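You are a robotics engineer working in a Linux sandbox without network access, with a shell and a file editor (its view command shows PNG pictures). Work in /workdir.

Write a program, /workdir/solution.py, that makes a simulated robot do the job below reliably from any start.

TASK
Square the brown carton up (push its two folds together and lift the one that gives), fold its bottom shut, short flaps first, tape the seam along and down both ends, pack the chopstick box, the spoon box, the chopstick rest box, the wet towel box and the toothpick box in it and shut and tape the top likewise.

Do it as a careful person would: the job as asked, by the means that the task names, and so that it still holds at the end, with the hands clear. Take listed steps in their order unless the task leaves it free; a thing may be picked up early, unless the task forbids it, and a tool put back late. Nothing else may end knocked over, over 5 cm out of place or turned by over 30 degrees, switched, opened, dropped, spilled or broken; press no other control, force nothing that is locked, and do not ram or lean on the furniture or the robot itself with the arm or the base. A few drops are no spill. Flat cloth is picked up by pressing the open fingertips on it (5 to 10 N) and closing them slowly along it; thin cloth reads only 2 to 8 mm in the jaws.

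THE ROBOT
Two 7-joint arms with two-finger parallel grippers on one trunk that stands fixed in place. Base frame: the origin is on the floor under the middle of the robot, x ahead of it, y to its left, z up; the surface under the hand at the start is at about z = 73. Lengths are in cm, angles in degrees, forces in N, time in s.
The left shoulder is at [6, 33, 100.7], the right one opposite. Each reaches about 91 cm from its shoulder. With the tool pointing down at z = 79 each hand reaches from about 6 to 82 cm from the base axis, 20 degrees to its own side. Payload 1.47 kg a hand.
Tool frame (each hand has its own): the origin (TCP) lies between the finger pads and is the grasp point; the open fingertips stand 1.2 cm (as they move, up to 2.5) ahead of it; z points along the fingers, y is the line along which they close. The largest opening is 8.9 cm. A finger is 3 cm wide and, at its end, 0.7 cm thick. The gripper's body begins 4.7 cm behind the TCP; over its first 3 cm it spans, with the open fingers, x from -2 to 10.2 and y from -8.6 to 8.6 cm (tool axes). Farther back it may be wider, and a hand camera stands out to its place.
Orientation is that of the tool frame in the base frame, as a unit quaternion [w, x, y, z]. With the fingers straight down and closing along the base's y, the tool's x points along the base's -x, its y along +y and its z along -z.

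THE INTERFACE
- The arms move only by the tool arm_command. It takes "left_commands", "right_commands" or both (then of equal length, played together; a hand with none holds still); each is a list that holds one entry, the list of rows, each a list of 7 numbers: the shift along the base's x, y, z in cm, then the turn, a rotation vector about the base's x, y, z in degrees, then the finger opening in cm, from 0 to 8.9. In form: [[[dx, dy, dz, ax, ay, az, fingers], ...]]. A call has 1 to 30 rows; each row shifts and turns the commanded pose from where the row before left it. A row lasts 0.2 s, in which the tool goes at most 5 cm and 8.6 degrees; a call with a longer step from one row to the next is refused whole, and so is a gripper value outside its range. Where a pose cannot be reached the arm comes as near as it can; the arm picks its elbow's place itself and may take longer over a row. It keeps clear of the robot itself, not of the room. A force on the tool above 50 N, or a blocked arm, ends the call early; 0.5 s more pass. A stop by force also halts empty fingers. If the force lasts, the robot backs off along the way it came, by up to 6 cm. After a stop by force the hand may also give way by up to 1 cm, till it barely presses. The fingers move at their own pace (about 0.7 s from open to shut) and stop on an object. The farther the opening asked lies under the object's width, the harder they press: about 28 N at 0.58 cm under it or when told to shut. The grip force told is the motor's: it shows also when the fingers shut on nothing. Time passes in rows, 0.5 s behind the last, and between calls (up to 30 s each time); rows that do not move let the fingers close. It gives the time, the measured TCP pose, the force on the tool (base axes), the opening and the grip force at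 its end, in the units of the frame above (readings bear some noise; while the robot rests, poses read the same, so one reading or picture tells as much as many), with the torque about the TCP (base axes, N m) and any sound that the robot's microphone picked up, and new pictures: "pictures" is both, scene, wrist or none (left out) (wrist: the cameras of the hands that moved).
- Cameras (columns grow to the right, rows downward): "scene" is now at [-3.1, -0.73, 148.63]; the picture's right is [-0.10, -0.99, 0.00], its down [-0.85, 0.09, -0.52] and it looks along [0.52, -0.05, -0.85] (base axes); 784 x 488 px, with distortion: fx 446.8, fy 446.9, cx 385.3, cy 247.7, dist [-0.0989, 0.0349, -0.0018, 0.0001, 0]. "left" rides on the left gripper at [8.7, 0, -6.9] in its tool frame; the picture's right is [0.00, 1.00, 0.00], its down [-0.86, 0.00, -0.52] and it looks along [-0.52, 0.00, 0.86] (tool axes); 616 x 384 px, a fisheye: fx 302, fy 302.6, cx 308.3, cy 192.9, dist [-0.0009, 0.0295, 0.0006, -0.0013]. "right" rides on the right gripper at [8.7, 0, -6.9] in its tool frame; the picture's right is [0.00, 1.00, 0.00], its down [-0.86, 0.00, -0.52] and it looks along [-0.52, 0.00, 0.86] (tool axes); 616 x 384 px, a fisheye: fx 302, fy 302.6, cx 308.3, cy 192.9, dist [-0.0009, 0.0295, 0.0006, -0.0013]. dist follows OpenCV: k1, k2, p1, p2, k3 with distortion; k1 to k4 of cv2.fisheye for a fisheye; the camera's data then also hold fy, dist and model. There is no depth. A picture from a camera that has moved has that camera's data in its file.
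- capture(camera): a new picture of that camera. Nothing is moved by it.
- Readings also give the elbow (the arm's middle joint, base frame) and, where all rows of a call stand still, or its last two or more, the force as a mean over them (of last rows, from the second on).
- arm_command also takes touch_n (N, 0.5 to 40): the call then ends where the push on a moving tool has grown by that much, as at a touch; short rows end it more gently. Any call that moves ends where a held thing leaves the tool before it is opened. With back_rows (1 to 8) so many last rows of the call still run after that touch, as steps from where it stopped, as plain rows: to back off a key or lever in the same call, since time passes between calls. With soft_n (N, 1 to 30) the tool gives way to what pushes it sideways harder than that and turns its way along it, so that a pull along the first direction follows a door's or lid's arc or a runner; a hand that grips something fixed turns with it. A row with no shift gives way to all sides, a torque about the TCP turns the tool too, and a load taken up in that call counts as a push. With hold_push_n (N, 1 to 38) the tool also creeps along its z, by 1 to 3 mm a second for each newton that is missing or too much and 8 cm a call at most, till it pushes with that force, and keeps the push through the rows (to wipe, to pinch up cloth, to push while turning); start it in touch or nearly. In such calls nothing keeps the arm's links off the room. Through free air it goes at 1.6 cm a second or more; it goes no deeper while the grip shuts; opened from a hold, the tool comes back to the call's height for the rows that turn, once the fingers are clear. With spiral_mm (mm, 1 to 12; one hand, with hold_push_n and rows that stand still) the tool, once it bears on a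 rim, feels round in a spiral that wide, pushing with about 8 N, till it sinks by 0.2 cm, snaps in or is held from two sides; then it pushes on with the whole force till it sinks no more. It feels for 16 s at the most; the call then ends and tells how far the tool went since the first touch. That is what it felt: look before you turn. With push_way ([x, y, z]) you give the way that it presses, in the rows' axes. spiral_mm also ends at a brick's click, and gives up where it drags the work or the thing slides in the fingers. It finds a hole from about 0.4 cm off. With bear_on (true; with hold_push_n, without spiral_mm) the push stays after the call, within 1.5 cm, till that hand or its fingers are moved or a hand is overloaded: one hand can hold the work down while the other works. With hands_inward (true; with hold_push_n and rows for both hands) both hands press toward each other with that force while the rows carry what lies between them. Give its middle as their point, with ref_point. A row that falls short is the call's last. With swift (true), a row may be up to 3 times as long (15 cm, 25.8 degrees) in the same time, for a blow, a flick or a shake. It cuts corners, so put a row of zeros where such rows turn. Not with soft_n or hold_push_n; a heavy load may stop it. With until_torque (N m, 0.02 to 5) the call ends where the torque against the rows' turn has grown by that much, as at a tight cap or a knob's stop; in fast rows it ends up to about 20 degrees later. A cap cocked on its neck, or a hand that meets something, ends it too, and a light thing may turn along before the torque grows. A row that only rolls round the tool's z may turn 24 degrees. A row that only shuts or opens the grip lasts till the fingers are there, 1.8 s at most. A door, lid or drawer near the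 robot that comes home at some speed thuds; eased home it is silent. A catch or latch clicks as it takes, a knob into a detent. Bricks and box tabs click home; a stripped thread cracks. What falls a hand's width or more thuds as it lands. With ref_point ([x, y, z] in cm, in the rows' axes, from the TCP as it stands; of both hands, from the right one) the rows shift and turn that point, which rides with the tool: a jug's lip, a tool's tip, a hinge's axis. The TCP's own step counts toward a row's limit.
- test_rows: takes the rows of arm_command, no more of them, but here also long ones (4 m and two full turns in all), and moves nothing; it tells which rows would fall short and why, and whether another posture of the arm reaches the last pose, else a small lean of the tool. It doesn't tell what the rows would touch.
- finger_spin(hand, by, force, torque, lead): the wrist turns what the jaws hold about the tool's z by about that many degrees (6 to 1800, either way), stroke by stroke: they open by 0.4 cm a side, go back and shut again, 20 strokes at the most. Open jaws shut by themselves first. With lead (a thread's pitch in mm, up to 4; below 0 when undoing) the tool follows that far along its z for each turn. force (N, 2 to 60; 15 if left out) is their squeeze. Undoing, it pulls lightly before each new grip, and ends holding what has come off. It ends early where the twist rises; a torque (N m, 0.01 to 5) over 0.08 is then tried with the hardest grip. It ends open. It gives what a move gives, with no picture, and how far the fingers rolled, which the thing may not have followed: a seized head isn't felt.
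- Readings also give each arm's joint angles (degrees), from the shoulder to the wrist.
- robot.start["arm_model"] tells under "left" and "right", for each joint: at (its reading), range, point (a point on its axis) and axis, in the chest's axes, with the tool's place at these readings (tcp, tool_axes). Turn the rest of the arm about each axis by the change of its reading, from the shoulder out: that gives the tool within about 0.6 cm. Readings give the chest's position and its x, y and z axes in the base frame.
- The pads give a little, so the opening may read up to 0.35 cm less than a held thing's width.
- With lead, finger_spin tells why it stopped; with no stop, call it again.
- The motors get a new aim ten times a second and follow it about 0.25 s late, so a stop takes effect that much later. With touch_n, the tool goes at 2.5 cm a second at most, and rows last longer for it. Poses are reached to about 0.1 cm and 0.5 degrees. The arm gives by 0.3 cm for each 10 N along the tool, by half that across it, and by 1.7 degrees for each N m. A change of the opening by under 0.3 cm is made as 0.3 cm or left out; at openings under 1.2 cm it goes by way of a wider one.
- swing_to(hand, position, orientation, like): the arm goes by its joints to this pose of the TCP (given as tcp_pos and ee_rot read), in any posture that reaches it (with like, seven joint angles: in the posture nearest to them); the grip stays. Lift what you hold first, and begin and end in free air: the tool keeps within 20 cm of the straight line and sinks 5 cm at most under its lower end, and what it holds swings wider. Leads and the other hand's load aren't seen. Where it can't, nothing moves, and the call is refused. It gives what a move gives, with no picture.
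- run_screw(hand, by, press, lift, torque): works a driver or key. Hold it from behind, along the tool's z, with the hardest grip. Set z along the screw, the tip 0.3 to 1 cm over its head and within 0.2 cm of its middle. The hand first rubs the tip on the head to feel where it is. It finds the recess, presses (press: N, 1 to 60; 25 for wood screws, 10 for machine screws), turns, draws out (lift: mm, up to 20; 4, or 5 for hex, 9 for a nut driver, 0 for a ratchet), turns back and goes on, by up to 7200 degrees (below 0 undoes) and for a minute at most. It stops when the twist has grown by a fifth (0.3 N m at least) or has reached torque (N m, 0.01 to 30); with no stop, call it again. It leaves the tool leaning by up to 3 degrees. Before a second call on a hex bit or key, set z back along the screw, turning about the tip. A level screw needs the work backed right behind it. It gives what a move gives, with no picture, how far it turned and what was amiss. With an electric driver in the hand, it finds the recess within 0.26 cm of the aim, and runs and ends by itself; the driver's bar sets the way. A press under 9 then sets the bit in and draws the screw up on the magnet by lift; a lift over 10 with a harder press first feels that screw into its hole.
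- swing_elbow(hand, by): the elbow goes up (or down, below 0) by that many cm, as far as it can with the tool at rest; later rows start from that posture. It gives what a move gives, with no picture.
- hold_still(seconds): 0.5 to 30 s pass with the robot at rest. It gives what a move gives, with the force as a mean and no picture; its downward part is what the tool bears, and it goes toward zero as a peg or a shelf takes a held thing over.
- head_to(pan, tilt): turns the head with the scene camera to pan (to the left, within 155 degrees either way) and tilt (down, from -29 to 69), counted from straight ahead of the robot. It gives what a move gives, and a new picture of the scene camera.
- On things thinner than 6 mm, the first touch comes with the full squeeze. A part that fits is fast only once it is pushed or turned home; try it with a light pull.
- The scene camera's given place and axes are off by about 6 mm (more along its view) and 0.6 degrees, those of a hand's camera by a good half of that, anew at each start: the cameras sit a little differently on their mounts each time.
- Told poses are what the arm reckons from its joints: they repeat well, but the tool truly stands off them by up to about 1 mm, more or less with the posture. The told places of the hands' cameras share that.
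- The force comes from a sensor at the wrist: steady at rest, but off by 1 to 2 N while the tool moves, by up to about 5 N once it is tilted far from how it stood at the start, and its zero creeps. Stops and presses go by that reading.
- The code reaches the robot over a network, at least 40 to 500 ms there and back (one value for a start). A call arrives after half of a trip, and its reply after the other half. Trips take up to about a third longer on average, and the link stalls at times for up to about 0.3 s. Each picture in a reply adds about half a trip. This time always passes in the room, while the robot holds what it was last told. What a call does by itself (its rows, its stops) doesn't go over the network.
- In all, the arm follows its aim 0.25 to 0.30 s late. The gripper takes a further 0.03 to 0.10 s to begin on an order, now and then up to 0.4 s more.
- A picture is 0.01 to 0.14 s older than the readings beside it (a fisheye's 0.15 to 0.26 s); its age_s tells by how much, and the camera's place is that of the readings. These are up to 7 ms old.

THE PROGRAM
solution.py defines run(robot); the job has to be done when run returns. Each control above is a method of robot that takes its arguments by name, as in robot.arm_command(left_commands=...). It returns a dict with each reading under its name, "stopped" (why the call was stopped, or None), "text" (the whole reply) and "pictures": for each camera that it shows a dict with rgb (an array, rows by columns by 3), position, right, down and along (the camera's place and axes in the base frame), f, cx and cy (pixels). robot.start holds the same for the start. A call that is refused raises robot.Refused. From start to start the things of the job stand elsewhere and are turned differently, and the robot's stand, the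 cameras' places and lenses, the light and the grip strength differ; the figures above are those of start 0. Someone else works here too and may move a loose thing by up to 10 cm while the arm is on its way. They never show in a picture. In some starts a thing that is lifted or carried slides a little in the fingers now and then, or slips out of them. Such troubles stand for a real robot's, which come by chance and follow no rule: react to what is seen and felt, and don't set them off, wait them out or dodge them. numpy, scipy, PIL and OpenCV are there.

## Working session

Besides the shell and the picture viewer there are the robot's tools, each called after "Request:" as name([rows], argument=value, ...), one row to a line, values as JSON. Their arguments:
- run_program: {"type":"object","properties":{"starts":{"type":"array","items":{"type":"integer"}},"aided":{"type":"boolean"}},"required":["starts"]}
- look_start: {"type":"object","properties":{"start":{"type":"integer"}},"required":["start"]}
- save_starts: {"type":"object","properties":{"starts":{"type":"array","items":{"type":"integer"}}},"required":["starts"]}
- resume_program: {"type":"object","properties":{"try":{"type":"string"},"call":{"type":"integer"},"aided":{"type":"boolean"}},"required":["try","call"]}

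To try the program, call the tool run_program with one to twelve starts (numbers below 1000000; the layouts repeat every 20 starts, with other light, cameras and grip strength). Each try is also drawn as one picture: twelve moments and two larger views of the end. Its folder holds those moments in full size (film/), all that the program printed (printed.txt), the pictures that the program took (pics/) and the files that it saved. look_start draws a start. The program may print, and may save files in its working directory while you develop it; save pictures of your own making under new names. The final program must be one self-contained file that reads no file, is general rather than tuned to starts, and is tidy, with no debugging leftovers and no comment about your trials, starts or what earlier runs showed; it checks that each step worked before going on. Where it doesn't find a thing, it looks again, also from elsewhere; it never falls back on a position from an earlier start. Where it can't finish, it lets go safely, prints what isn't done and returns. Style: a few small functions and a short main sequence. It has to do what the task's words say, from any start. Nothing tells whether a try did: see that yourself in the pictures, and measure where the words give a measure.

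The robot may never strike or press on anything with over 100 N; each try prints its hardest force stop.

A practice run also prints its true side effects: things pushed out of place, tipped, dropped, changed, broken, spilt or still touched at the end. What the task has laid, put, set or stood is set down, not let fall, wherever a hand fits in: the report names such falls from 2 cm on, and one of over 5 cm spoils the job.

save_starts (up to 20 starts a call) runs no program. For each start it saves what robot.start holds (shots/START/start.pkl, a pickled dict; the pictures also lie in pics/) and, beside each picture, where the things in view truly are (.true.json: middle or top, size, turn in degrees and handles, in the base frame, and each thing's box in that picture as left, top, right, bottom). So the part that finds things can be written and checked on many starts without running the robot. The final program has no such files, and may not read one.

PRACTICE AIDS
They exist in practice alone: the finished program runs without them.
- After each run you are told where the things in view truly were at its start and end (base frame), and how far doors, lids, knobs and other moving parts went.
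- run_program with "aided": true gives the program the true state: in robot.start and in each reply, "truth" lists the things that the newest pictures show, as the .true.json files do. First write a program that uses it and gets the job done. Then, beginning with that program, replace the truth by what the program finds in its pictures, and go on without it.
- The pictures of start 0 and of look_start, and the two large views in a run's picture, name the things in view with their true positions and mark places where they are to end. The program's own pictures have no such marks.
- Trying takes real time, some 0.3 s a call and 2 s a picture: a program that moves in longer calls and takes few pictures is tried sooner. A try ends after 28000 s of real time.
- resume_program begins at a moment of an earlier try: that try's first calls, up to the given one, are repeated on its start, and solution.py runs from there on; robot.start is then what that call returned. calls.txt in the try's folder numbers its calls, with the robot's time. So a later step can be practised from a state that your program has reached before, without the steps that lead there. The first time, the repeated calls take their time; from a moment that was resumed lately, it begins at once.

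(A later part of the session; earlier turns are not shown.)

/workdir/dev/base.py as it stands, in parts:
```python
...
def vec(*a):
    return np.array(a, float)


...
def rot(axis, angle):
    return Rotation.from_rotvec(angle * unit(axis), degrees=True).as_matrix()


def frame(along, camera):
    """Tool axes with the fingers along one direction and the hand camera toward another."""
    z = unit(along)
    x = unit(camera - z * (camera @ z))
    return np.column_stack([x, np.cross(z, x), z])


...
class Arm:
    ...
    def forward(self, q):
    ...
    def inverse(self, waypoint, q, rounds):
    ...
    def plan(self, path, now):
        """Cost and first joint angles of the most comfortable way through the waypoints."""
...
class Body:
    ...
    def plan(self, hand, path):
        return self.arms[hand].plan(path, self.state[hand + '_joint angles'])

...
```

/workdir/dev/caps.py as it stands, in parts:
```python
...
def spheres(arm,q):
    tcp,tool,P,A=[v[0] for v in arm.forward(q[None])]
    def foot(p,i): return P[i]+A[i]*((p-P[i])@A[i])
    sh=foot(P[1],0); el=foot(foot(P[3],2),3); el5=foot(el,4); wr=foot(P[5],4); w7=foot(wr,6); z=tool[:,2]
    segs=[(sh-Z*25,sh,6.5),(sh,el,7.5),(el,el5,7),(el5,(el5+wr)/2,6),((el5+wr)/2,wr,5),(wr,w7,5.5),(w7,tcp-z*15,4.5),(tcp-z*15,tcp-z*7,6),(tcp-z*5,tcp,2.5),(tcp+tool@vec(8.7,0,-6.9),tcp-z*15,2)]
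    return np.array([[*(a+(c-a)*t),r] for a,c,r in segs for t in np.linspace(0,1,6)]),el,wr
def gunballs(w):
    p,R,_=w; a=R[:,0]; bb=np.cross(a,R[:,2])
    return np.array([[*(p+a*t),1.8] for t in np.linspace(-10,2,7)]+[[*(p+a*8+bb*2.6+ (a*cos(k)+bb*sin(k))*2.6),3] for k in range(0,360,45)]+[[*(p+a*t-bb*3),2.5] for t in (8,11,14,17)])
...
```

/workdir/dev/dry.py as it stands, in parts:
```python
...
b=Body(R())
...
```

```bash
cd /workdir; for f in s2 dry caps truth cam mont; do echo "#### $f"; cat dev/$f.py; done; echo '#### a'; cat /tmp/a.py
```

```text
#### s2
def square(b, c, yaw):
    Q = rot(Z, yaw); ex, ey = Q[:, 0], Q[:, 1]; R0 = Q @ UP_CAM; RF = rot(ex, 20) @ R0; W = 5
    A = c + ey * 12 - ex * 2.8; A[2] = BOARD; C = A - ey * 41
    stop = lambda p, t=0: pad(p + Z * .7 * sind(t), rot(ex, -t) @ R0, 0)
    fork = lambda p: pad(p, RF, W, 1)
    plan_swing(b, 'left', [stop(A + Z * 10), stop(A), stop(A - ey * 7, 25)])
    plan_swing(b, 'right', [stop(C + Z * 10), stop(C), fork(C + ey * 29 + Z * 12)])
    both(b, [stop(A + Z * 10)] * 3 + [stop(A - ey * .5 + Z * 2.2), stop(A + ey * 2.4 + Z * 2.2), stop(A + ey * 1.5 + Z * 1.5)],
         [stop(C + Z * 10)] * 3 + [stop(C - ey * 1.5 + Z * k) for k in (5, 2.5, 1.7)], step=2)
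    for h in ('left', 'right'):
        b.go(h, b.cmd[h][0] - Z * 2.2, step=.3, touch_n=3); brief(b, 'board', [h])
        b.go(h, b.pose(h)[0] + Z * .2)
    b.go('right', b.cmd['right'][0] + ey * 3.5, step=.25, touch_n=5); brief(b, 'touch')
    L, R = [b.pose(h)[0] - Z * reach(0) for h in ('left', 'right')]
    print('gap', (L - R) @ ey - 1.4)
    give = 0
    for _ in range(4):
        f = (b.force('left') - b.force('right')) @ ey / 2
        if f > 27: break
        give += (30 - f) / 22
        both(b, [stop(L - ey * give)], [stop(R + ey * give)], step=.4); brief(b, 'load')
    def corner(a): return L - ey * (24.7 + .8 * sind(a) + 17 * cosd(a)) + Z * (.6 + 17 * sind(a))
    def push(a, loaded=1):
        load = np.interp(a, [12, 22, 40], [give, .7 * give, .25]) * loaded
        r = R + ey * (17 * (1 - cosd(a)) + load) + Z * (17 * (sind(a) - sind(2)) - np.interp(a, [15, 50], [0, 2.5]))
        return stop(L - ey * load, np.interp(a, [45, 70], [0, 12])), stop(r)
    def run(w, **k): return both(b, [x[0] for x in w], [x[1] for x in w], turn=4, **k)
    for seg in (np.arange(2.7, 9, .7), [10, 12, 14, 17, 20, 24], [28, 32, 36, 40], range(45, 80, 5)):
        run([push(a) for a in seg], step=.9, pictures='scene'); brief(b, round(seg[-1])); angles(b)
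    run([push(a, 0) for a in range(65, 10, -10)], step=2)
    def at(a, press=0):
        load = np.interp(a, [15, 40, 80, 90], [.5, .7, .3, 0])
        shift = np.interp(a, [45, 70], [0, 6]); depth = W * sind(20)
        q = corner(a) + ey * (load - shift + (depth * sind(20) / cosd(20) if a < 70 else (depth - .4) * cosd(a) / sind(a))) + Z * (.3 - press - depth)
        return stop(L - ey * shift, np.interp(a, [50, 80], [0, 25])), fork(q)
    p, _, _ = at(15)[1]
    b.play({'right': b.rows('right', [(b.cmd['right'][0] - ey * .5 + Z * 8,), (p - ey * 2 + Z * 8, RF, W)], 3)}, pictures='scene'); angles(b)
    b.go('right', p - ey * 2, step=2, pictures='scene'); angles(b)
    for seg in ([15, 20, 25, 30, 35, 40, 45], range(50, 85, 5)):
        run([at(a) for a in seg], step=1, pictures='scene'); brief(b, seg[-1]); angles(b)
    b.go('right', *at(82, .8)[1], step=.3); brief(b, 'press')
    b.go('left', b.cmd['left'][0] + ey * 6 + Z * 14, step=3)
    b.go('left', b.cmd['left'][0] + ey * 12 + Z * 6, pictures='scene'); brief(b, 'left off'); angles(b)
    for seg in (range(85, 110, 5), range(110, 130, 5), [130, 133, 135], [137], [139]):
        b.play({'right': b.rows('right', [at(a, np.interp(a, [90, 120], [.8, .5]))[1] for a in seg], 1)}, pictures='scene'); brief(b, seg[-1], ['right']); angles(b)
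        if b.force('right')[2] > 25: break
    b.play({'right': b.rows('right', [at(a)[1] for a in range(130, 65, -10)], 2)})
    b.go('right', b.cmd['right'][0] - ey * 3 + Z * 6, pictures='scene'); angles(b)
def run(robot):
    b = Bot(robot); t = b.truth['brown carton']
    square(b, V(*t['centre']), t['yaw'] + 90)
#### dry
exec(open('/workdir/solution.py').read())
import pickle
st=pickle.load(open('/workdir/shots/0/start.pkl','rb'))
class R: start=st
b=Body(R())
def sw(h,path):
    c,q=b.plan(h,[b.hover(h,path[0])]+path); print(h[0],np.round(c),None if q is None else q.round(),end='  ')
b.prepare=sw; b.move=lambda *a,**k:False; brief=lambda *a:0; angles=brief
#### caps
exec(open('/workdir/dev/dry.py').read())
def spheres(arm,q):
    tcp,tool,P,A=[v[0] for v in arm.forward(q[None])]
    def foot(p,i): return P[i]+A[i]*((p-P[i])@A[i])
    sh=foot(P[1],0); el=foot(foot(P[3],2),3); el5=foot(el,4); wr=foot(P[5],4); w7=foot(wr,6); z=tool[:,2]
    segs=[(sh-Z*25,sh,6.5),(sh,el,7.5),(el,el5,7),(el5,(el5+wr)/2,6),((el5+wr)/2,wr,5),(wr,w7,5.5),(w7,tcp-z*15,4.5),(tcp-z*15,tcp-z*7,6),(tcp-z*5,tcp,2.5),(tcp+tool@vec(8.7,0,-6.9),tcp-z*15,2)]
    return np.array([[*(a+(c-a)*t),r] for a,c,r in segs for t in np.linspace(0,1,6)]),el,wr
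def gunballs(w):
    p,R,_=w; a=R[:,0]; bb=np.cross(a,R[:,2])
    return np.array([[*(p+a*t),1.8] for t in np.linspace(-10,2,7)]+[[*(p+a*8+bb*2.6+ (a*cos(k)+bb*sin(k))*2.6),3] for k in range(0,360,45)]+[[*(p+a*t-bb*3),2.5] for t in (8,11,14,17)])
def gap(S,T): return (np.linalg.norm(S[:,None,:3]-T[None,:,:3],axis=2)-S[:,None,3]-T[None,:,3]).min()
def track(h,path):
    c,q=b.arms[h].plan(path,vec(0,0,0,0,0,0,0))
    if q is None: return None
    out=[]
    for w in path:
        q=b.arms[h].inverse(w,q[None],20)[0][0]; out.append(q)
    return c,out
#### truth
import json,glob,pickle
import numpy as np
def truth_of(s):
    T={}
    for f in sorted(glob.glob(f'/workdir/shots/{s}/pics/*.true.json')):
        d=json.load(open(f)); d=d if isinstance(d,list) else d.get('things',d)
        for t in d: T[t['name']]=t
    return T
#### cam
import numpy as np, cv2, json
from PIL import Image
def load(path):
    c = json.load(open(path.replace('.png','.json'))); c['rgb']=np.array(Image.open(path).convert('RGB')); return c
def axes(c): return np.array([c['right'],c['down'],c['along']],float)
def project(c, P):
    P=np.asarray(P,float); q=(P-np.array(c['position']))@axes(c).T; k=c['dist']
    if c['model']=='fisheye':
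        r=np.hypot(q[...,0],q[...,1])+1e-12; t=np.arctan2(r,q[...,2])
        s=t*(1+k[0]*t**2+k[1]*t**4+k[2]*t**6+k[3]*t**8)/r; x,y=q[...,0]*s,q[...,1]*s
    else:
        a,b=q[...,0]/q[...,2],q[...,1]/q[...,2]; r=a*a+b*b; s=1+k[0]*r+k[1]*r*r+k[4]*r**3
        x=a*s+2*k[2]*a*b+k[3]*(r+2*a*a); y=b*s+k[2]*(r+2*b*b)+2*k[3]*a*b
    return np.stack([c['f']*x+c['cx'],c['fy']*y+c['cy']],-1)
def ray(c, uv):
    uv=np.asarray(uv,float).reshape(-1,1,2); K=np.array([[c['f'],0,c['cx']],[0,c['fy'],c['cy']],[0,0,1]])
    f=cv2.fisheye.undistortPoints if c['model']=='fisheye' else cv2.undistortPoints
    n=f(uv,K,np.array(c['dist'],float)).reshape(-1,2); d=np.c_[n,np.ones(len(n))]@axes(c)
    return d/np.linalg.norm(d,axis=1)[:,None]
def hit(c, uv, z, ax=2):
    d=ray(c,uv); o=np.array(c['position']); return o+d*((z-o[ax])/d[:,ax])[:,None]
def tri(obs):
    A=np.zeros((3,3)); b=np.zeros(3)
    for c,uv in obs:
        d=ray(c,uv)[0]; M=np.eye(3)-np.outer(d,d); A+=M; b+=M@np.array(c['position'])
    return np.linalg.solve(A,b)
def ortho(c, z, xr, yr, s=40, grid=True):
    xs=np.arange(xr[1],xr[0],-1/s); ys=np.arange(yr[1],yr[0],-1/s)
    P=np.stack([*np.meshgrid(xs,ys,indexing='ij'),np.full((len(xs),len(ys)),z)],-1)
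    uv=project(c,P).astype(np.float32); im=cv2.remap(c['rgb'],uv[...,0],uv[...,1],cv2.INTER_CUBIC)
    if grid:
        st=1 if s>=30 else 5
        for x in range(int(np.ceil(xr[0]/st))*st,int(xr[1])+1,st):
            v=int(round((xr[1]-x)*s)); 
            if v<im.shape[0]: im[v,::4]=(255,255,255); cv2.putText(im,str(x),(2,v),0,.4,(255,255,0))
        for y in range(int(np.ceil(yr[0]/st))*st,int(yr[1])+1,st):
            u=int(round((yr[1]-y)*s)); 
            if u<im.shape[1]: im[::4,u]=(255,255,255); cv2.putText(im,str(y),(u,12),0,.4,(255,255,0))
    return im
#### mont
import sys
from PIL import Image, ImageDraw
def mont(out, files, cols=2, scale=1.0):
    ims=[Image.open(f).convert('RGB') for f in files]
    ims=[im.resize((int(im.width*scale),int(im.height*scale)),Image.LANCZOS) for im in ims]
    w=max(i.width for i in ims); h=max(i.height for i in ims)
    W=Image.new('RGB',(w*cols,h*((len(ims)+cols-1)//cols)))
    for j,im in enumerate(ims):
        ImageDraw.Draw(im).text((3,3),files[j].split('/')[-1],fill=(255,255,0))
        W.paste(im,((j%cols)*w,(j//cols)*h))
    W.save(out)
if __name__=='__main__':
    mont(sys.argv[1], sys.argv[4:], int(sys.argv[2]), float(sys.argv[3]))
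#### a
exec(open('/workdir/dev/caps.py').read())
for c in (vec(44.5,5,92.5),vec(46,7,92.5),vec(46,7,84.3),vec(52,-6,92.5),vec(52,-6,84.3),vec(57,8,92.5),vec(57.5,-3,92.5),vec(57.5,-3,84.3),vec(57.5,5,92.5)):
    at=lambda l,z,t=0: gun_pose(c+Y*l+Z*z,Y,t)
    path=[at(-16,-5),at(-13.6,1.4),at(-4,1.4,10),at(4,1.4,30),at(11,1.4,45),at(13.6,0,45),at(13.6,-5,45)]
    r=track('right',path)
    if not r: print(c,'no right'); continue
    print(c,'right',round(r[0]),r[1][0].round(),r[1][-1].round(),'elbow',spheres(b.arms['right'],r[1][-1])[1].round())
    for name,w in (('straddle',tips(c-Y*2,frame(-Z,Y),8)),('straddle camx',tips(c+Y*1,frame(-Z,X),8)),('far45',tips(c+Y*8+X*6.8,frame(vec(-.3,-.7,-.65),X),0)),('far70',tips(c+Y*9+X*6.8,frame(vec(-.3,-.9,-.32),X),0)),('far70up',tips(c+Y*9+X*6.8,frame(vec(-.3,-.9,-.32),Z),0))):
        l=track('left',[w])
        if not l: print('    ',name,'no'); continue
        L,el,wr=spheres(b.arms['left'],l[1][0])
        print('    ',name,round(l[0]),'arm',[round(gap(L,spheres(b.arms['right'],q)[0])) for q in r[1][3:]],'gun',[round(gap(L[:36],gunballs(w))) for w in path[3:]],'elbow',el.round())
```

View /workdir/start0/pics/000_scene.png

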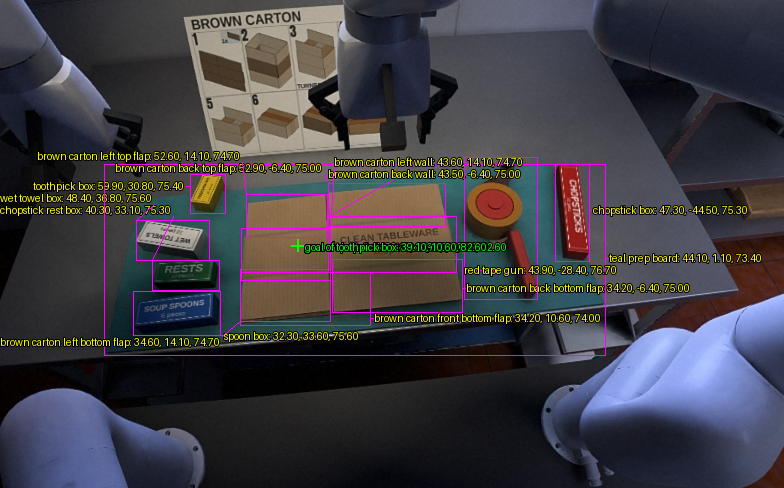

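```bash
cd /workdir; ls runs/022_start0 runs/022_start0/pics runs/022_start0/film runs/020_start0 runs/020_start0/pics; ls v | head -80; cat runs/020_start0/printed.txt | tail -50
```

```text
runs/020_start0:
calls.txt
film
film.png
pics
printed.txt
solution.py

runs/020_start0/pics:
178_left.json
178_left.png
183_left.json
183_left.png
184_scene.json
184_scene.png
187_left.json
187_left.png
188_scene.json
188_scene.png
191_left.json
191_left.png
192_scene.json
192_scene.png
195_left.json
195_left.png
196_scene.json
196_scene.png
198_left.json
198_left.png
199_scene.json
199_scene.png
201_left.json
201_left.png
202_scene.json
202_scene.png

runs/022_start0:
calls.txt
film
film.png
pics
printed.txt
solution.py

runs/022_start0/film:
00_200s.png
01_211s.png
02_211s.png
03_223s.png
04_236s.png
05_236s.png
06_249s.png
07_249s.png
08_254s.png
09_263s.png
10_263s.png
11_263s.png

runs/022_start0/pics:
148_left.json
148_left.png
178_scene.json
178_scene.png
182_left.json
182_left.png
183_scene.json
183_scene.png
a.png
b.png
film.png
sc0.png
sc12.png
sc18.png
sc6.png
5 [-0.   5.   1.4] F [0.8, -2.6, 7.2] T 0.09 ['heard: rip, rip']
12 [-0.2 12.5  1. ] F [1.4, 1.5, -0.5] T 0.68 ['heard: rip']
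     [35.8, 4.7, 87.4] ['red tape gun']
15 [-0.  14.9  1.1] F [1.2, -1.8, -3.2] T 0.1 []
18 [ 0.  17.9  1. ] F [1.0, -1.5, -3.1] T 0.11 []
     [35.8, 4.7, 87.4] ['red tape gun']
-15 [ 0.  17.9  1.1] F [1.2, -1.4, -3.0] T 0.0 []
-30 [-0.1 18.   2.1] F [1.4, -1.4, -3.2] T -0.06 []
     [35.8, 4.7, 87.4] ['red tape gun']
-45 [ 0.1 18.   3.6] F [1.4, -1.4, -2.8] T -0.13 []
-55 [ 0.1 18.   3.8] F [1.4, -1.2, -3.1] T -0.14 []
     [35.8, 4.7, 87.4] ['red tape gun']
up [ 0.1 19.   9.3] F [1.1, -1.5, -3.5] T -0.14 ['heard: snap']
     [35.8, 4.7, 87.4] ['red tape gun']
away [ 0.2  9.2 14.3] F [1.5, -1.3, -3.6] T 0.03 []
     [35.8, 4.7, 87.4] ['red tape gun']
```

View /workdir/runs/022_start0/film.png

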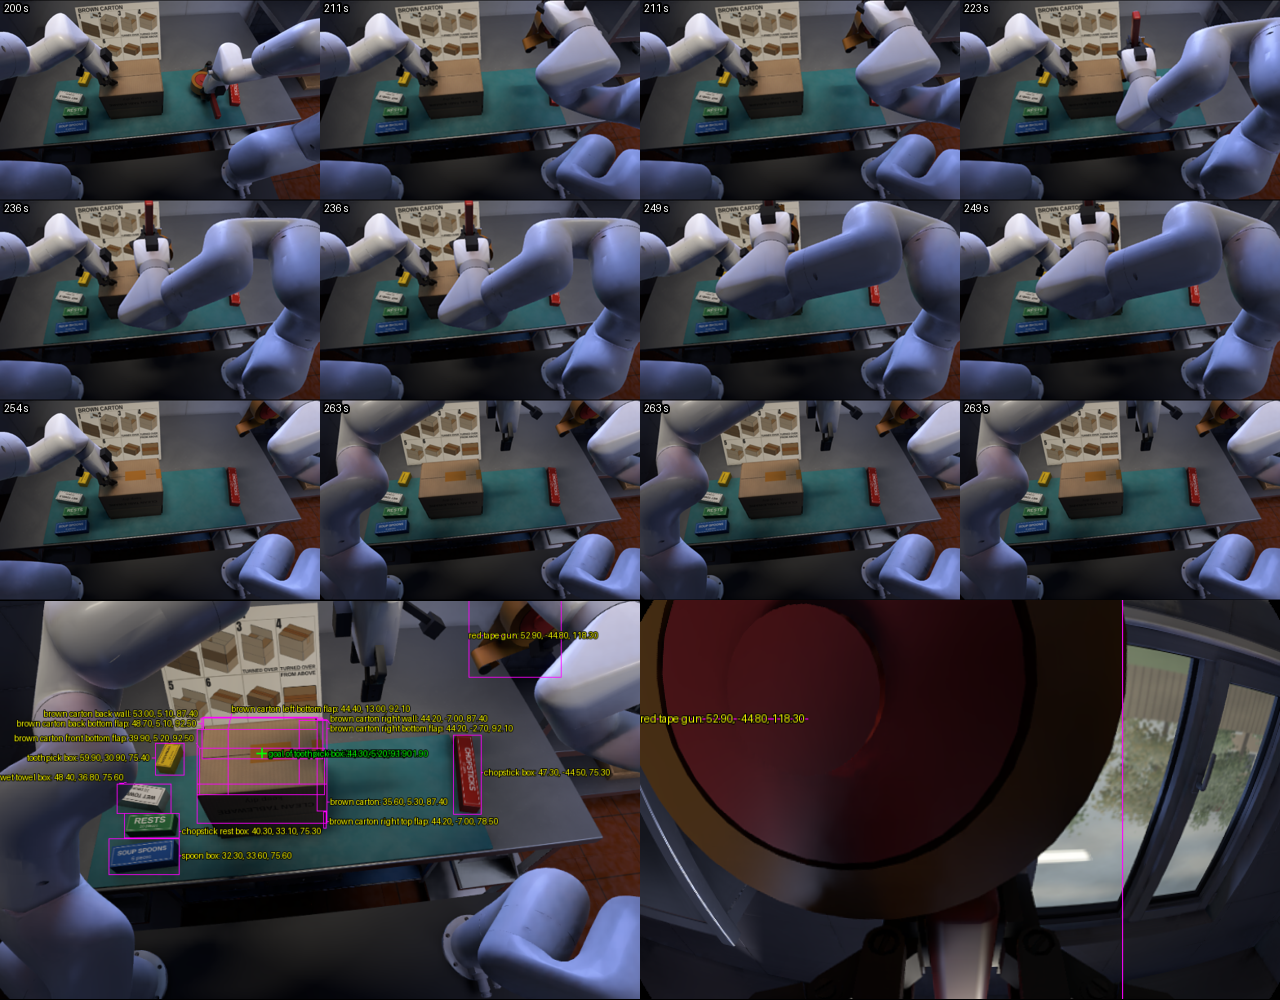

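```bash
cd /workdir; cat runs/022_start0/printed.txt | tail -40; cat runs/020_start0/solution.py | tail -32; python3 /tmp/a.py
```

```text
w [-13.6  -9. ] F [-1.8  0. ] 20.3
(-13.45, -7.5) [-13.5  -7.6] F [-2.  -0.2] 20.2
(-13.45, -6) [-13.5  -6. ] F [-1.4 -0.2] 20.0
(-13.1, -6) [-13.5  -6.1] F [-3.2 -0.1] 19.9
(-13.1, -4.5) [-13.5  -4.6] F [-2.8 -0.7] 20.2
(-13.1, -3) [-13.4  -3.1] F [-3.3  0. ] 19.8
(-12.7, -3) [-13.3  -3.2] F [-4.9  0.5] 20.2
(-12.7, -1.5) [-13.3  -1.7] F [-4.7 -0.3] 20.0 heard: rip
(-12.7, 0) [-13.3  -0.2] F [-5.   0.2] 19.9
(-12.5, 0.6) [-12.8   0.7] F [-3.6  3.3] 19.8
(-12, 0.95) [-12.4   1. ] F [-3.9  2. ] 19.9
(-11, 1.05) [-11.9   1.2] F [-7.   5.8] 19.8
(-9, 1.1) [-10.1   1.4] F [-8.6 11.6] 19.6 heard: rip
(-7, 1.15) [-8.2  1.6] F [-8.5 12.6] 19.6
(-5, 1.2) [-4.7  1.5] F [-0.8  6.9] 19.6 heard: snap, rip
(-3, 1.25) [-2.8  1.5] F [-0.7  6.6] 19.6 heard: rip
(-1, 1.3) [-0.8  1.5] F [-0.4  7. ] 19.8 heard: rip
(0, 1.35) [0.2 1.5] F [-0.7  6.6] 19.4 heard: rip
2 [0.1 1.9] F [ 0.1 -0.2] 19.8
3 [0.1 3. ] F [ 0.2 -0.2] 19.7
4 [0.1 4. ] F [ 0.3 -0.4] 19.7
5 [0.1 4.9] F [ 0.3 -0.3] 19.7
6 [0.1 6. ] F [ 0.  -0.3] 19.5
8 [0.1 8. ] F [ 0.  -0.2] 19.6
10 [ 0.1 10. ] F [ 0.  -0.3] 19.7
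['stopped', 'text', 't', 'chest position', 'chest axes', 'head pan, tilt', 'stops so far', 'taken', 'truth', 'pictures', 'arm_model', 'heard']
  STOP stopped in row 3 (left hand): the held thing left the tool; the commanded pose is now the measured one
    W - 89.8 90.2 B 90.0 90.0 90.3 90.3 T - -0.0 - -0.3 [35.6, 5.3, 87.4] -90.0 90


def gun_pose(roller, way, tilt):
    """Waypoint of the hand that holds the gun with its roller at a point, going one way, the handle tilted ahead."""
    down, behind = -Z * cos(tilt) - way * sin(tilt), Z * sin(tilt) - way * cos(tilt)
    return roller - down * 18.25 + behind * 3.35, frame(np.cross(behind, down), down), 0


def take_gun(body, grip, yaw):
    at = lambda up, opening: (grip + Z * up, frame(-Z, rot(Z, yaw)[:, 0]), opening)
    body.prepare('right', [at(14, 6), at(0, 6)])
    body.go('right', at(14, 6), at(4, 6), at(0, 6), step=3)
    body.go('right', at(0, 0), at(0, 0), at(0, 0)); brief(body, 'grip')
    body.go('right', at(3, 0), step=1, holding=True); brief(body, 'lift')
    body.retire('right'); brief(body, 'up')
def run(robot):
    b = Body(robot); b.aim = {'left': (*b.aim['left'][:2], 8), 'right': (*b.aim['right'][:2], 0)}
    top = vec(44.5, 5.2, 92.5)
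    at = lambda l, z, tilt=0: gun_pose(top + Y * l + Z * z, Y, tilt)
    def log(tag, pic=True):
        l = b.state; p, R = b.pose('right'); roller = p + R[:, 0] * 18.25 - np.cross(R[:, 0], R[:, 2]) * 3.35 - top
        print(tag, roller.round(1), 'F', l['right_contact_force'], 'T', l['right_torque'][0], [x for x in l['text'].split('\n') if 'sound' in x or 'hear' in x])
        if pic: snap(b, 'left'); snap(b); print('    ', b.truth['brown carton']['centre'], [n for n in b.truth if 'tape' in n])
    b.go('left', shifted(b.aim['left'], Y * 10 + Z * 5), (vec(50, 35, 104), rot(Z, -15) @ b.aim['left'][1], 8.9))
    b.go('right', at(5, 1.1, 5), step=1); log(5, 0)
    b.go('right', at(12, 1.1, 5), step=1); log(12)
    b.go('right', at(15, 1.1, 5), step=.7); log(15, 0)
    b.go('right', at(18, 1.1, 5), step=.7); log(18)
    for t in (-15, -30, -45, -55):
        b.go('right', at(18, 1.1 + max(0, -t - 20) * .1, t), turn=3); log(t, t in (-30, -55))
    b.go('right', at(19, 10, -55), step=1); log('up')
    b.go('right', at(10, 14, -20)); log('away')
[44.5  5.  92.5] right 19 [ -14.  -51.   52.  158. -125.   24.  -12.] [ -68.  -63.  116.   80.  -50.   47. -111.] elbow [  0.  -6. 112.]
     straddle 3 arm [-1, 0, -1, 0] gun [3, 8, 10, 14] elbow [ 12.  28. 129.]
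     straddle camx 2 arm [-3, 0, 0, 1] gun [2, 6, 9, 13] elbow [ 11.  29. 130.]
     far45 3 arm [6, -3, -3, -1] gun [5, -3, -1, 3] elbow [ 20.  32. 127.]
     far70 4 arm [6, -3, -5, -2] gun [9, -3, -5, -2] elbow [ 24.  35. 124.]
     far70up 5 arm [7, -3, -4, -2] gun [10, -3, -5, -2] elbow [ 24.  35. 124.]
[46.   7.  92.5] right 15 [  31.  -27.   14.  158. -122.   54.  -35.] [  56.   54.   34.   70. -119.   91. -110.] elbow [ 18. -10. 115.]
     straddle 3 arm [-1, 0, 0, 2] gun [3, 8, 10, 14] elbow [ 12.  29. 129.]
     straddle camx 2 arm [-3, 1, 1, 2] gun [2, 6, 9, 13] elbow [ 11.  30. 130.]
     far45 3 arm [4, -3, -3, -1] gun [4, -3, -1, 3] elbow [ 21.  33. 126.]
     far70 4 arm [5, -4, -5, -2] gun [9, -4, -6, -3] elbow [ 25.  35. 123.]
     far70up 5 arm [4, -5, -5, -2] gun [8, -4, -6, -3] elbow [ 25.  34. 123.]
[46.   7.  84.3] right 18 [ -30.  -44.   78.  156. -122.   37.    0.] [ -76.  -70.  125.   70.  -53.   51. -105.] elbow [  3.  -4. 108.]
     straddle 3 arm [-1, 2, 2, 3] gun [3, 8, 10, 14] elbow [ 15.  27. 128.]
     straddle camx 2 arm [-3, 2, 2, 3] gun [2, 6, 9, 13] elbow [ 14.  28. 129.]
     far45 4 arm [6, 0, 0, 3] gun [4, -2, 1, 4] elbow [ 24.  34. 124.]
     far70 4 arm [6, -2, -2, 2] gun [8, -3, -4, -1] elbow [ 28.  36. 120.]
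     far70up 5 arm [5, -2, -2, 2] gun [7, -4, -4, 0] elbow [ 29.  35. 120.]
[52.  -6.  92.5] right 20 [  34.  -30.  -20.  159. -157.   46.  -27.] [  49.   31.   20.  101. -113.   78.  -95.] elbow [ 17. -17. 123.]
     straddle 3 arm [-1, 1, 1, 3] gun [3, 7, 10, 14] elbow [ 21.  20. 123.]
     straddle camx 3 arm [-3, 2, 2, 4] gun [2, 6, 8, 12] elbow [ 20.  22. 125.]
     far45 3 arm [8, 3, 2, 4] gun [8, -4, -4, 0] elbow [ 27.  31. 122.]
     far70 4 arm [11, 4, 3, 4] gun [14, 1, -2, -2] elbow [ 29.  32. 120.]
     far70up 5 arm [8, 3, 2, 4] gun [13, 0, -2, -3] elbow [ 29.  31. 120.]
[52.  -6.  84.3] right 24 [   6.  -14.   11.  163. -160.   60.   -7.] [  34.   45.   39.  102. -126.   91.  -92.] elbow [ 24. -17. 119.]
     straddle 3 arm [-1, 1, 1, 1] gun [3, 7, 10, 14] elbow [ 22.  19. 122.]
     straddle camx 3 arm [-3, 2, 2, 3] gun [2, 6, 8, 12] elbow [ 21.  21. 123.]
     far45 4 arm [8, 3, 2, 4] gun [8, -4, -3, 1] elbow [ 29.  32. 119.]
     far70 4 arm [11, 6, 4, 4] gun [13, 0, -2, -1] elbow [ 32.  33. 116.]
     far70up 5 arm [8, 5, 4, 4] gun [13, 0, -3, -2] elbow [ 31.  31. 116.]
[57.   8.  92.5] right 13 [  39.   -7.   -5.  141. -136.   54.  -31.] [  62.   65.   11.   44. -107.   70. -116.] elbow [ 19.  -7. 109.]
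     straddle 3 arm [0, 3, 5, 8] gun [3, 8, 11, 15] elbow [ 20.  27. 126.]
     straddle camx 2 arm [-2, 3, 5, 8] gun [2, 7, 9, 13] elbow [ 19.  27. 127.]
     far45 3 arm [4, -3, -3, 1] gun [5, -5, -3, 1] elbow [ 30.  34. 118.]
     far70 4 arm [6, -4, -5, -2] gun [11, 0, -2, -5] elbow [ 32.  37. 114.]
     far70up 5 arm [7, -3, -4, -1] gun [12, 1, -2, -5] elbow [ 32.  38. 114.]
[57.5 -3.  92.5] right 15 [ -85.  -68.   86.  154.   -2.  -59. -111.] [ -73.  -81.   93.   91.  -18.   17. -125.] elbow [  2.  -4. 105.]
     straddle 3 arm [-1, 3, 3, 5] gun [3, 8, 10, 14] elbow [ 23.  20. 121.]
     straddle camx 2 arm [-3, 4, 5, 6] gun [2, 6, 9, 13] elbow [ 22.  22. 123.]
     far45 3 arm [8, 1, 0, 4] gun [9, -4, -5, -2] elbow [ 31.  32. 117.]
     far70 4 arm [11, 2, 1, 3] gun [14, 2, -1, -3] elbow [ 32.  33. 115.]
     far70up 5 arm [8, 2, 0, 3] gun [14, 2, -1, -3] elbow [ 32.  32. 115.]
[57.5 -3.  84.3] right 22 [  30.   -3.  -11.  151. -158.   61.  -12.] [  54.   47.   10.   85. -115.   73.  -91.] elbow [ 20. -12. 117.]
     straddle 3 arm [-1, 1, 2, 3] gun [3, 8, 10, 14] elbow [ 24.  20. 120.]
     straddle camx 2 arm [-3, 2, 2, 3] gun [2, 6, 9, 13] elbow [ 24.  21. 121.]
     far45 3 arm [8, 2, 2, 4] gun [8, -5, -4, 0] elbow [ 32.  32. 114.]
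     far70 4 arm [11, 3, 1, 4] gun [13, 0, -2, -3] elbow [ 34.  33. 111.]
     far70up 5 arm [8, 3, 2, 4] gun [13, 0, -2, -3] elbow [ 34.  33. 111.]
[57.5  5.  92.5] right 13 [  35.   -9.   -6.  143. -141.   51.  -28.] [  58.   56.   12.   59. -110.   71. -110.] elbow [ 19.  -9. 113.]
     straddle 3 arm [0, 2, 3, 5] gun [3, 8, 11, 15] elbow [ 21.  24. 125.]
     straddle camx 2 arm [-2, 2, 4, 6] gun [2, 7, 9, 13] elbow [ 20.  25. 126.]
     far45 3 arm [6, -2, -3, 1] gun [6, -5, -3, 0] elbow [ 31.  33. 117.]
     far70 4 arm [7, -3, -4, -1] gun [12, 0, -2, -5] elbow [ 32.  35. 114.]
     far70up 5 arm [7, -3, -4, -1] gun [11, 0, -2, -5] elbow [ 32.  35. 114.]
```

```bash
cd /workdir; cat runs/021_start0/printed.txt | tail -20; sed -n '/^def run/,$p' runs/021_start0/solution.py; for r in 016 017 018 019 021; do echo == $r; sed -n '100,125p' runs/${r}_start0/calls.txt | cut -c1-110; done
```

```text
3 [5.45 3.13 1.34] F [1.4, -1.9, 0.2] T 0.18 []
5 [5.4  5.11 1.34] F [1.3, -2.3, 3.1] T 0.16 []
7 [5.37 7.13 1.34] F [1.6, -2.3, 3.7] T 0.17 []
9 [5.37 9.14 1.34] F [1.3, -2.8, 2.8] T 0.15 []
2 [5.43 9.16 1.88] F [1.3, -1.4, -3.4] T 0.08 []
3 [5.41 9.12 3.07] F [1.1, -1.5, -3.6] T 0.09 []
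4 [5.41 9.13 4.01] F [1.1, -1.2, -3.8] T 0.09 []
5 [5.44 9.17 5.05] F [1.1, -1.2, -3.5] T 0.09 []
6 [5.44 9.14 6.03] F [1.1, -1.4, -3.7] T 0.07 []
8 [5.46 9.11 8.02] F [1.1, -1.2, -3.8] T 0.09 []
[]
  STOP stopped in row 13 (right hand): the held thing left the tool; the commanded pose is now the measured one
wall [ -3.96 -13.83  -6.06] F [1.2, -1.4, 0.8] T 0.0 []
1 [ -4.01 -13.1   -4.31] F [1.7, -1.5, 0.7] T 0.0 []
    W 89.6 89.6 90.4 B 89.7 89.7 88.7 88.7 T 0.0 0.8 1.0 - [35.9, 6.3, 87.4] -93.0 90
2 [ -4.02 -12.28  -2.63] F [1.2, -1.7, 0.5] T 0.01 []
    W 89.6 89.6 90.4 B 89.7 89.7 88.7 88.7 T 0.0 0.8 1.0 - [35.9, 6.3, 87.4] -93.0 90
3 [ -3.98 -11.47  -0.95] F [1.1, -1.4, 0.5] T 0.01 []
    W 89.6 89.6 90.4 B 89.7 89.7 88.7 88.7 T 0.0 0.8 - - [35.9, 6.3, 87.4] -93.0 90
off [ -4.08 -19.96  -0.08] F [0.9, -1.5, 0.8] T -0.01 []
def run(robot):
    b = Body(robot); b.aim = {'left': (*b.aim['left'][:2], 8.9), 'right': (*b.aim['right'][:2], 0)}
    top = vec(44.5, 4.6, 92.5)
    at = lambda l, z, tilt=0, w=0: gun_pose(top + Y * l + Z * z + X * w, Y, tilt)
    def log(tag):
        l = b.state; p, R = b.pose('right'); roller = p + R[:, 0] * 18.25 - np.cross(R[:, 0], R[:, 2]) * 3.35 - top
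        print(tag, roller.round(2), 'F', l['right_contact_force'], 'T', l['right_torque'][0], [x for x in l['text'].split('\n') if 'hear' in x])
    b.go('right', at(-11, 6, 0, 5.5), at(-11, 1.6, 0, 5.5)); log('above')
    for k, l in enumerate(range(-9, 11, 2)):
        b.go('right', at(l, 1.5 - .04 * k, 0, 5.5), step=.7); log(l)
    for z in (2, 3, 4, 5, 6, 8):
        b.go('right', at(9, z, 0, 5.5), step=1); log(z)
    print([k for k in b.state if 'hear' in k or 'sound' in k])
    snap(b)
    b.go('right', at(-17, 8, 0, -4), at(-15, -6, 0, -4), at(-13.9, -6, 0, -4), step=3); log('wall')
    for k in range(1, 4):
        b.go('right', at(-13.9 + .8 * k, -6 + 1.7 * k, 0, -4), step=.5); log(k); angles(b)
    b.go('right', at(-20, 0, 0, -4)); log('off')
    b.go('right', at(-45, 10, 0, 8))
    b.go('left', (vec(44, 20, 118), frame(-Z, X), 8.9), (vec(44.5, -14, 110), frame(-Z, -Y), 8.9)); snap(b, 'left'); snap(b)
== 016
100 187.5 s arm_command
101 189.0 s arm_command
102 190.8 s arm_command
103 191.1 s capture
104 192.7 s swing_to
105 196.9 s arm_command
106 198.8 s arm_command
107 200.3 s arm_command
108 203.4 s arm_command
== 017
100 187.5 s arm_command
101 189.0 s arm_command
102 190.8 s arm_command
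103 191.1 s capture
104 192.7 s swing_to
105 196.9 s arm_command
106 198.8 s arm_command
107 200.3 s arm_command
108 203.4 s arm_command
== 018
100 187.5 s arm_command
101 189.0 s arm_command
102 190.8 s arm_command
103 191.1 s capture
104 192.7 s swing_to
105 196.9 s arm_command
106 198.8 s arm_command
107 200.3 s arm_command
108 203.4 s arm_command
109 207.0 s arm_command
110 212.4 s arm_command
111 214.2 s arm_command
112 214.5 s capture
113 214.9 s capture
114 218.0 s arm_command
115 218.3 s capture
116 219.5 s arm_command
117 220.5 s arm_command
118 221.7 s arm_command
119 223.0 s arm_command
120 224.2 s arm_command
121 225.5 s arm_command
122 226.7 s arm_command
123 227.0 s capture
124 227.4 s capture
== 019
100 187.5 s arm_command
101 189.0 s arm_command
102 190.8 s arm_command
103 191.1 s capture
104 192.7 s swing_to
105 196.9 s arm_command
106 198.8 s arm_command
107 200.3 s arm_command
108 203.4 s arm_command
109 206.4 s arm_command
110 211.4 s arm_command
111 213.2 s arm_command
112 213.5 s capture
113 213.9 s capture
114 217.1 s arm_command
115 217.4 s capture
116 218.5 s arm_command
117 219.6 s arm_command
118 220.8 s arm_command
119 222.0 s arm_command
120 223.3 s arm_command
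121 224.5 s arm_command
122 225.8 s arm_command
123 226.0 s capture
124 226.4 s capture
125 227.8 s arm_command
== 021
100 187.5 s arm_command
101 189.0 s arm_command
102 190.8 s arm_command
103 191.1 s capture
104 192.7 s swing_to
105 196.9 s arm_command
106 198.8 s arm_command
107 200.3 s arm_command
108 203.4 s arm_command
109 206.4 s arm_command
110 211.4 s arm_command
111 213.2 s arm_command
112 213.5 s capture
113 213.9 s capture
114 217.1 s arm_command
115 217.4 s capture
116 218.5 s arm_command
117 219.6 s arm_command
118 220.8 s arm_command
119 222.0 s arm_command
120 223.3 s arm_command
121 224.5 s arm_command
122 225.8 s arm_command
123 226.0 s capture
124 226.4 s capture
125 227.8 s arm_command
```

View /workdir/runs/021_start0/film.png

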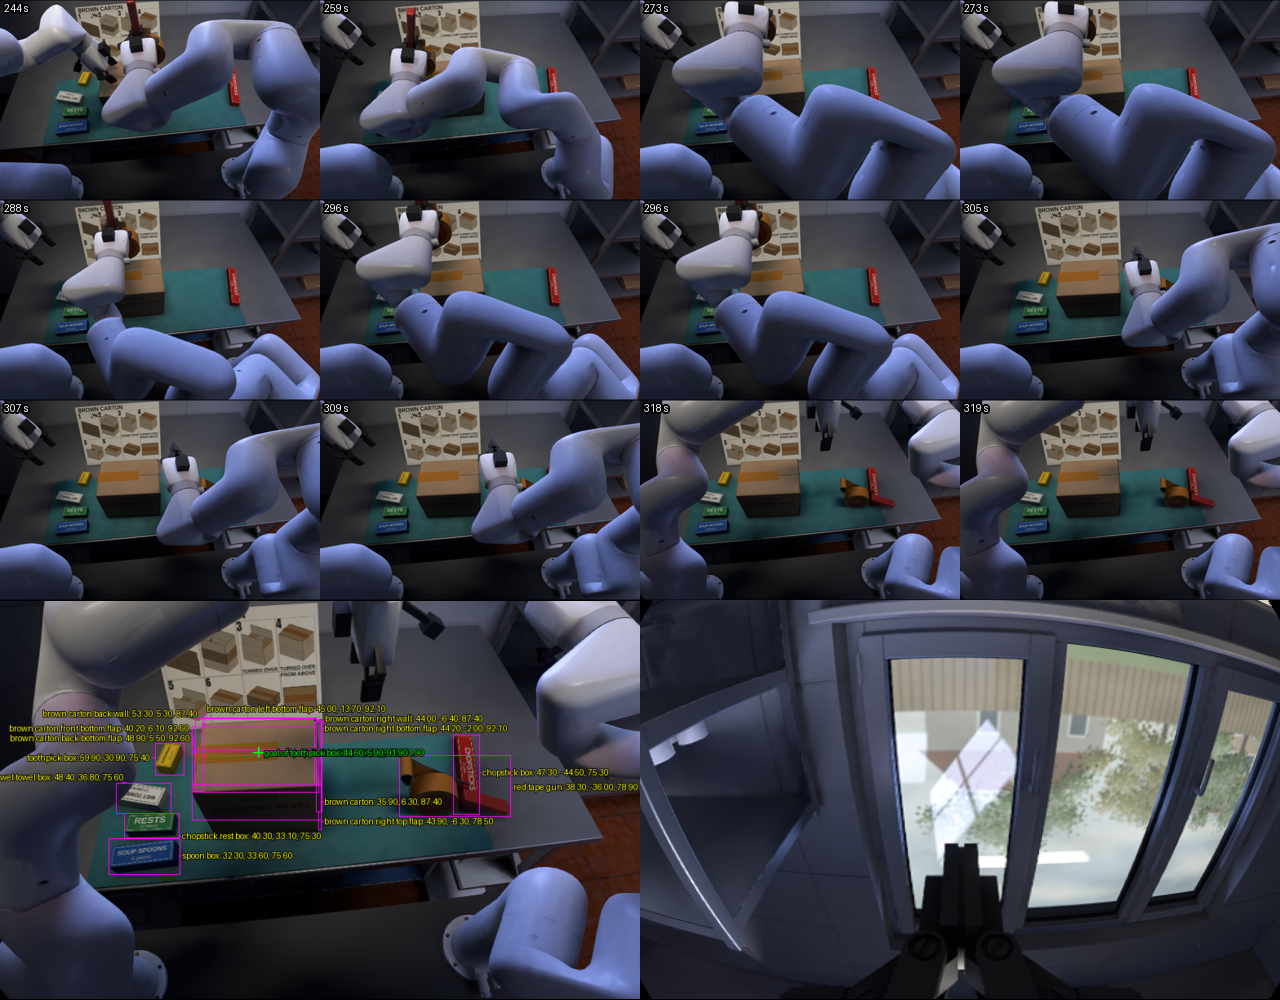

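```bash
cd /workdir; cat > /tmp/b.py <<'E'
exec(open('/workdir/dev/caps.py').read())
arm=b.arms['right']
def follow(q,path,n=6):
    out=[]; p,R=[v[0] for v in arm.forward(q[None])[:2]]
    for w in path:
        r=Rotation.from_matrix(w[1]@R.T).as_rotvec()
        for k in range(1,n+1):
            ww=(p+(w[0]-p)*k/n,Rotation.from_rotvec(r*k/n).as_matrix()@R,0)
            q,ok=arm.inverse(ww,q[None],10); q=q[0]
            G=gunballs(ww); S,el,wr=spheres(arm,q)
            if k%3==0: print(q.round(),ok[0],'tcp',ww[0].round(),'gun lo',(G[:,:3]-G[:,3:]).min(0).round(),'hi',(G[:,:3]+G[:,3:]).max(0).round(),'wr',wr.round(),'el',el.round())
        p,R=w[:2]
    return q
down=(vec(40,-30,103),frame(-Z,X),0)
c,q0=arm.plan([down],vec(0,0,0,0,0,0,0)); print(q0.round())
up=(vec(48,-22,118),frame(X,-Z),0)
for name,path in (('direct',[up]),('right yaw',[(vec(45,-30,115),rot(Z,-45)@frame(X-Z,X),0),(vec(45,-30,118),rot(Z,-45)@frame(X,-Z),0),up]),('left first',[(vec(45,-12,112),frame(-Z,X),0),(vec(48,-12,120),frame(X,-Z),0)])):
    print(name); follow(q0,path)
E
python3 /tmp/b.py
```

```text
[  5. -27.   0. 132.   0.  75.   5.]
direct
[ 15. -26.  22. 134. -52.  77. -19.] True tcp [ 44. -26. 111.] gun lo [ 37. -35.  99.] hi [ 57. -11. 117.] wr [ 26. -14. 125.] el [ -3. -33. 129.]
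[  21.  -45.   -2.  151. -130.   25.  -49.] True tcp [ 48. -22. 118.] gun lo [ 45. -30.  98.] hi [ 51. -16. 130.] wr [ 23. -28. 123.] el [-10. -39. 125.]
right yaw
[ -2. -37.  12. 135.  -9.  64.  33.] True tcp [ 43. -30. 109.] gun lo [ 32. -41. 103.] hi [ 59. -25. 118.] wr [ 27. -26. 130.] el [ -7. -31. 127.]
[-15. -40.  28. 133. -22.  59.  64.] True tcp [ 45. -30. 115.] gun lo [ 38. -43. 106.] hi [ 56. -23. 130.] wr [ 26. -21. 130.] el [ -8. -27. 126.]
[-12. -23.  43. 123. -53.  87.   7.] True tcp [ 45. -30. 116.] gun lo [ 34. -36. 108.] hi [ 64. -21. 121.] wr [ 30. -12. 127.] el [ -1. -28. 129.]
[  3. -40.  29. 148. -80.  66. -67.] True tcp [ 45. -30. 118.] gun lo [ 38. -37.  98.] hi [ 50. -25. 130.] wr [ 23. -18. 121.] el [ -9. -31. 126.]
[  8. -47.  17. 153. -98.  42. -63.] True tcp [ 46. -26. 118.] gun lo [ 42. -34.  98.] hi [ 50. -21. 130.] wr [ 21. -23. 121.] el [-12. -34. 124.]
[  17.  -45.    1.  151. -131.   23.  -46.] True tcp [ 48. -22. 118.] gun lo [ 45. -30.  98.] hi [ 51. -16. 130.] wr [ 23. -27. 123.] el [-10. -38. 125.]
left first
[  9. -19.   8. 118.   3.  81.  16.] True tcp [ 43. -21. 108.] gun lo [ 31. -27. 104.] hi [ 62. -13. 110.] wr [ 35. -23. 132.] el [  2. -33. 130.]
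[12. -6. 15. 98.  2. 88. 27.] True tcp [ 45. -12. 112.] gun lo [ 33. -18. 109.] hi [ 65.  -4. 115.] wr [ 38. -15. 137.] el [  8. -31. 130.]
[  9. -35.   7. 139.  64.  42.  48.] True tcp [ 46. -12. 116.] gun lo [ 40. -27. 103.] hi [ 58.  -3. 123.] wr [ 28. -26. 127.] el [ -6. -34. 128.]
[-39. -61.  60. 127. 173.  -6.  56.] True tcp [ 48. -12. 120.] gun lo [ 45. -20. 100.] hi [ 51.  -6. 132.] wr [ 23.  -6. 124.] el [-10. -14. 117.]
```

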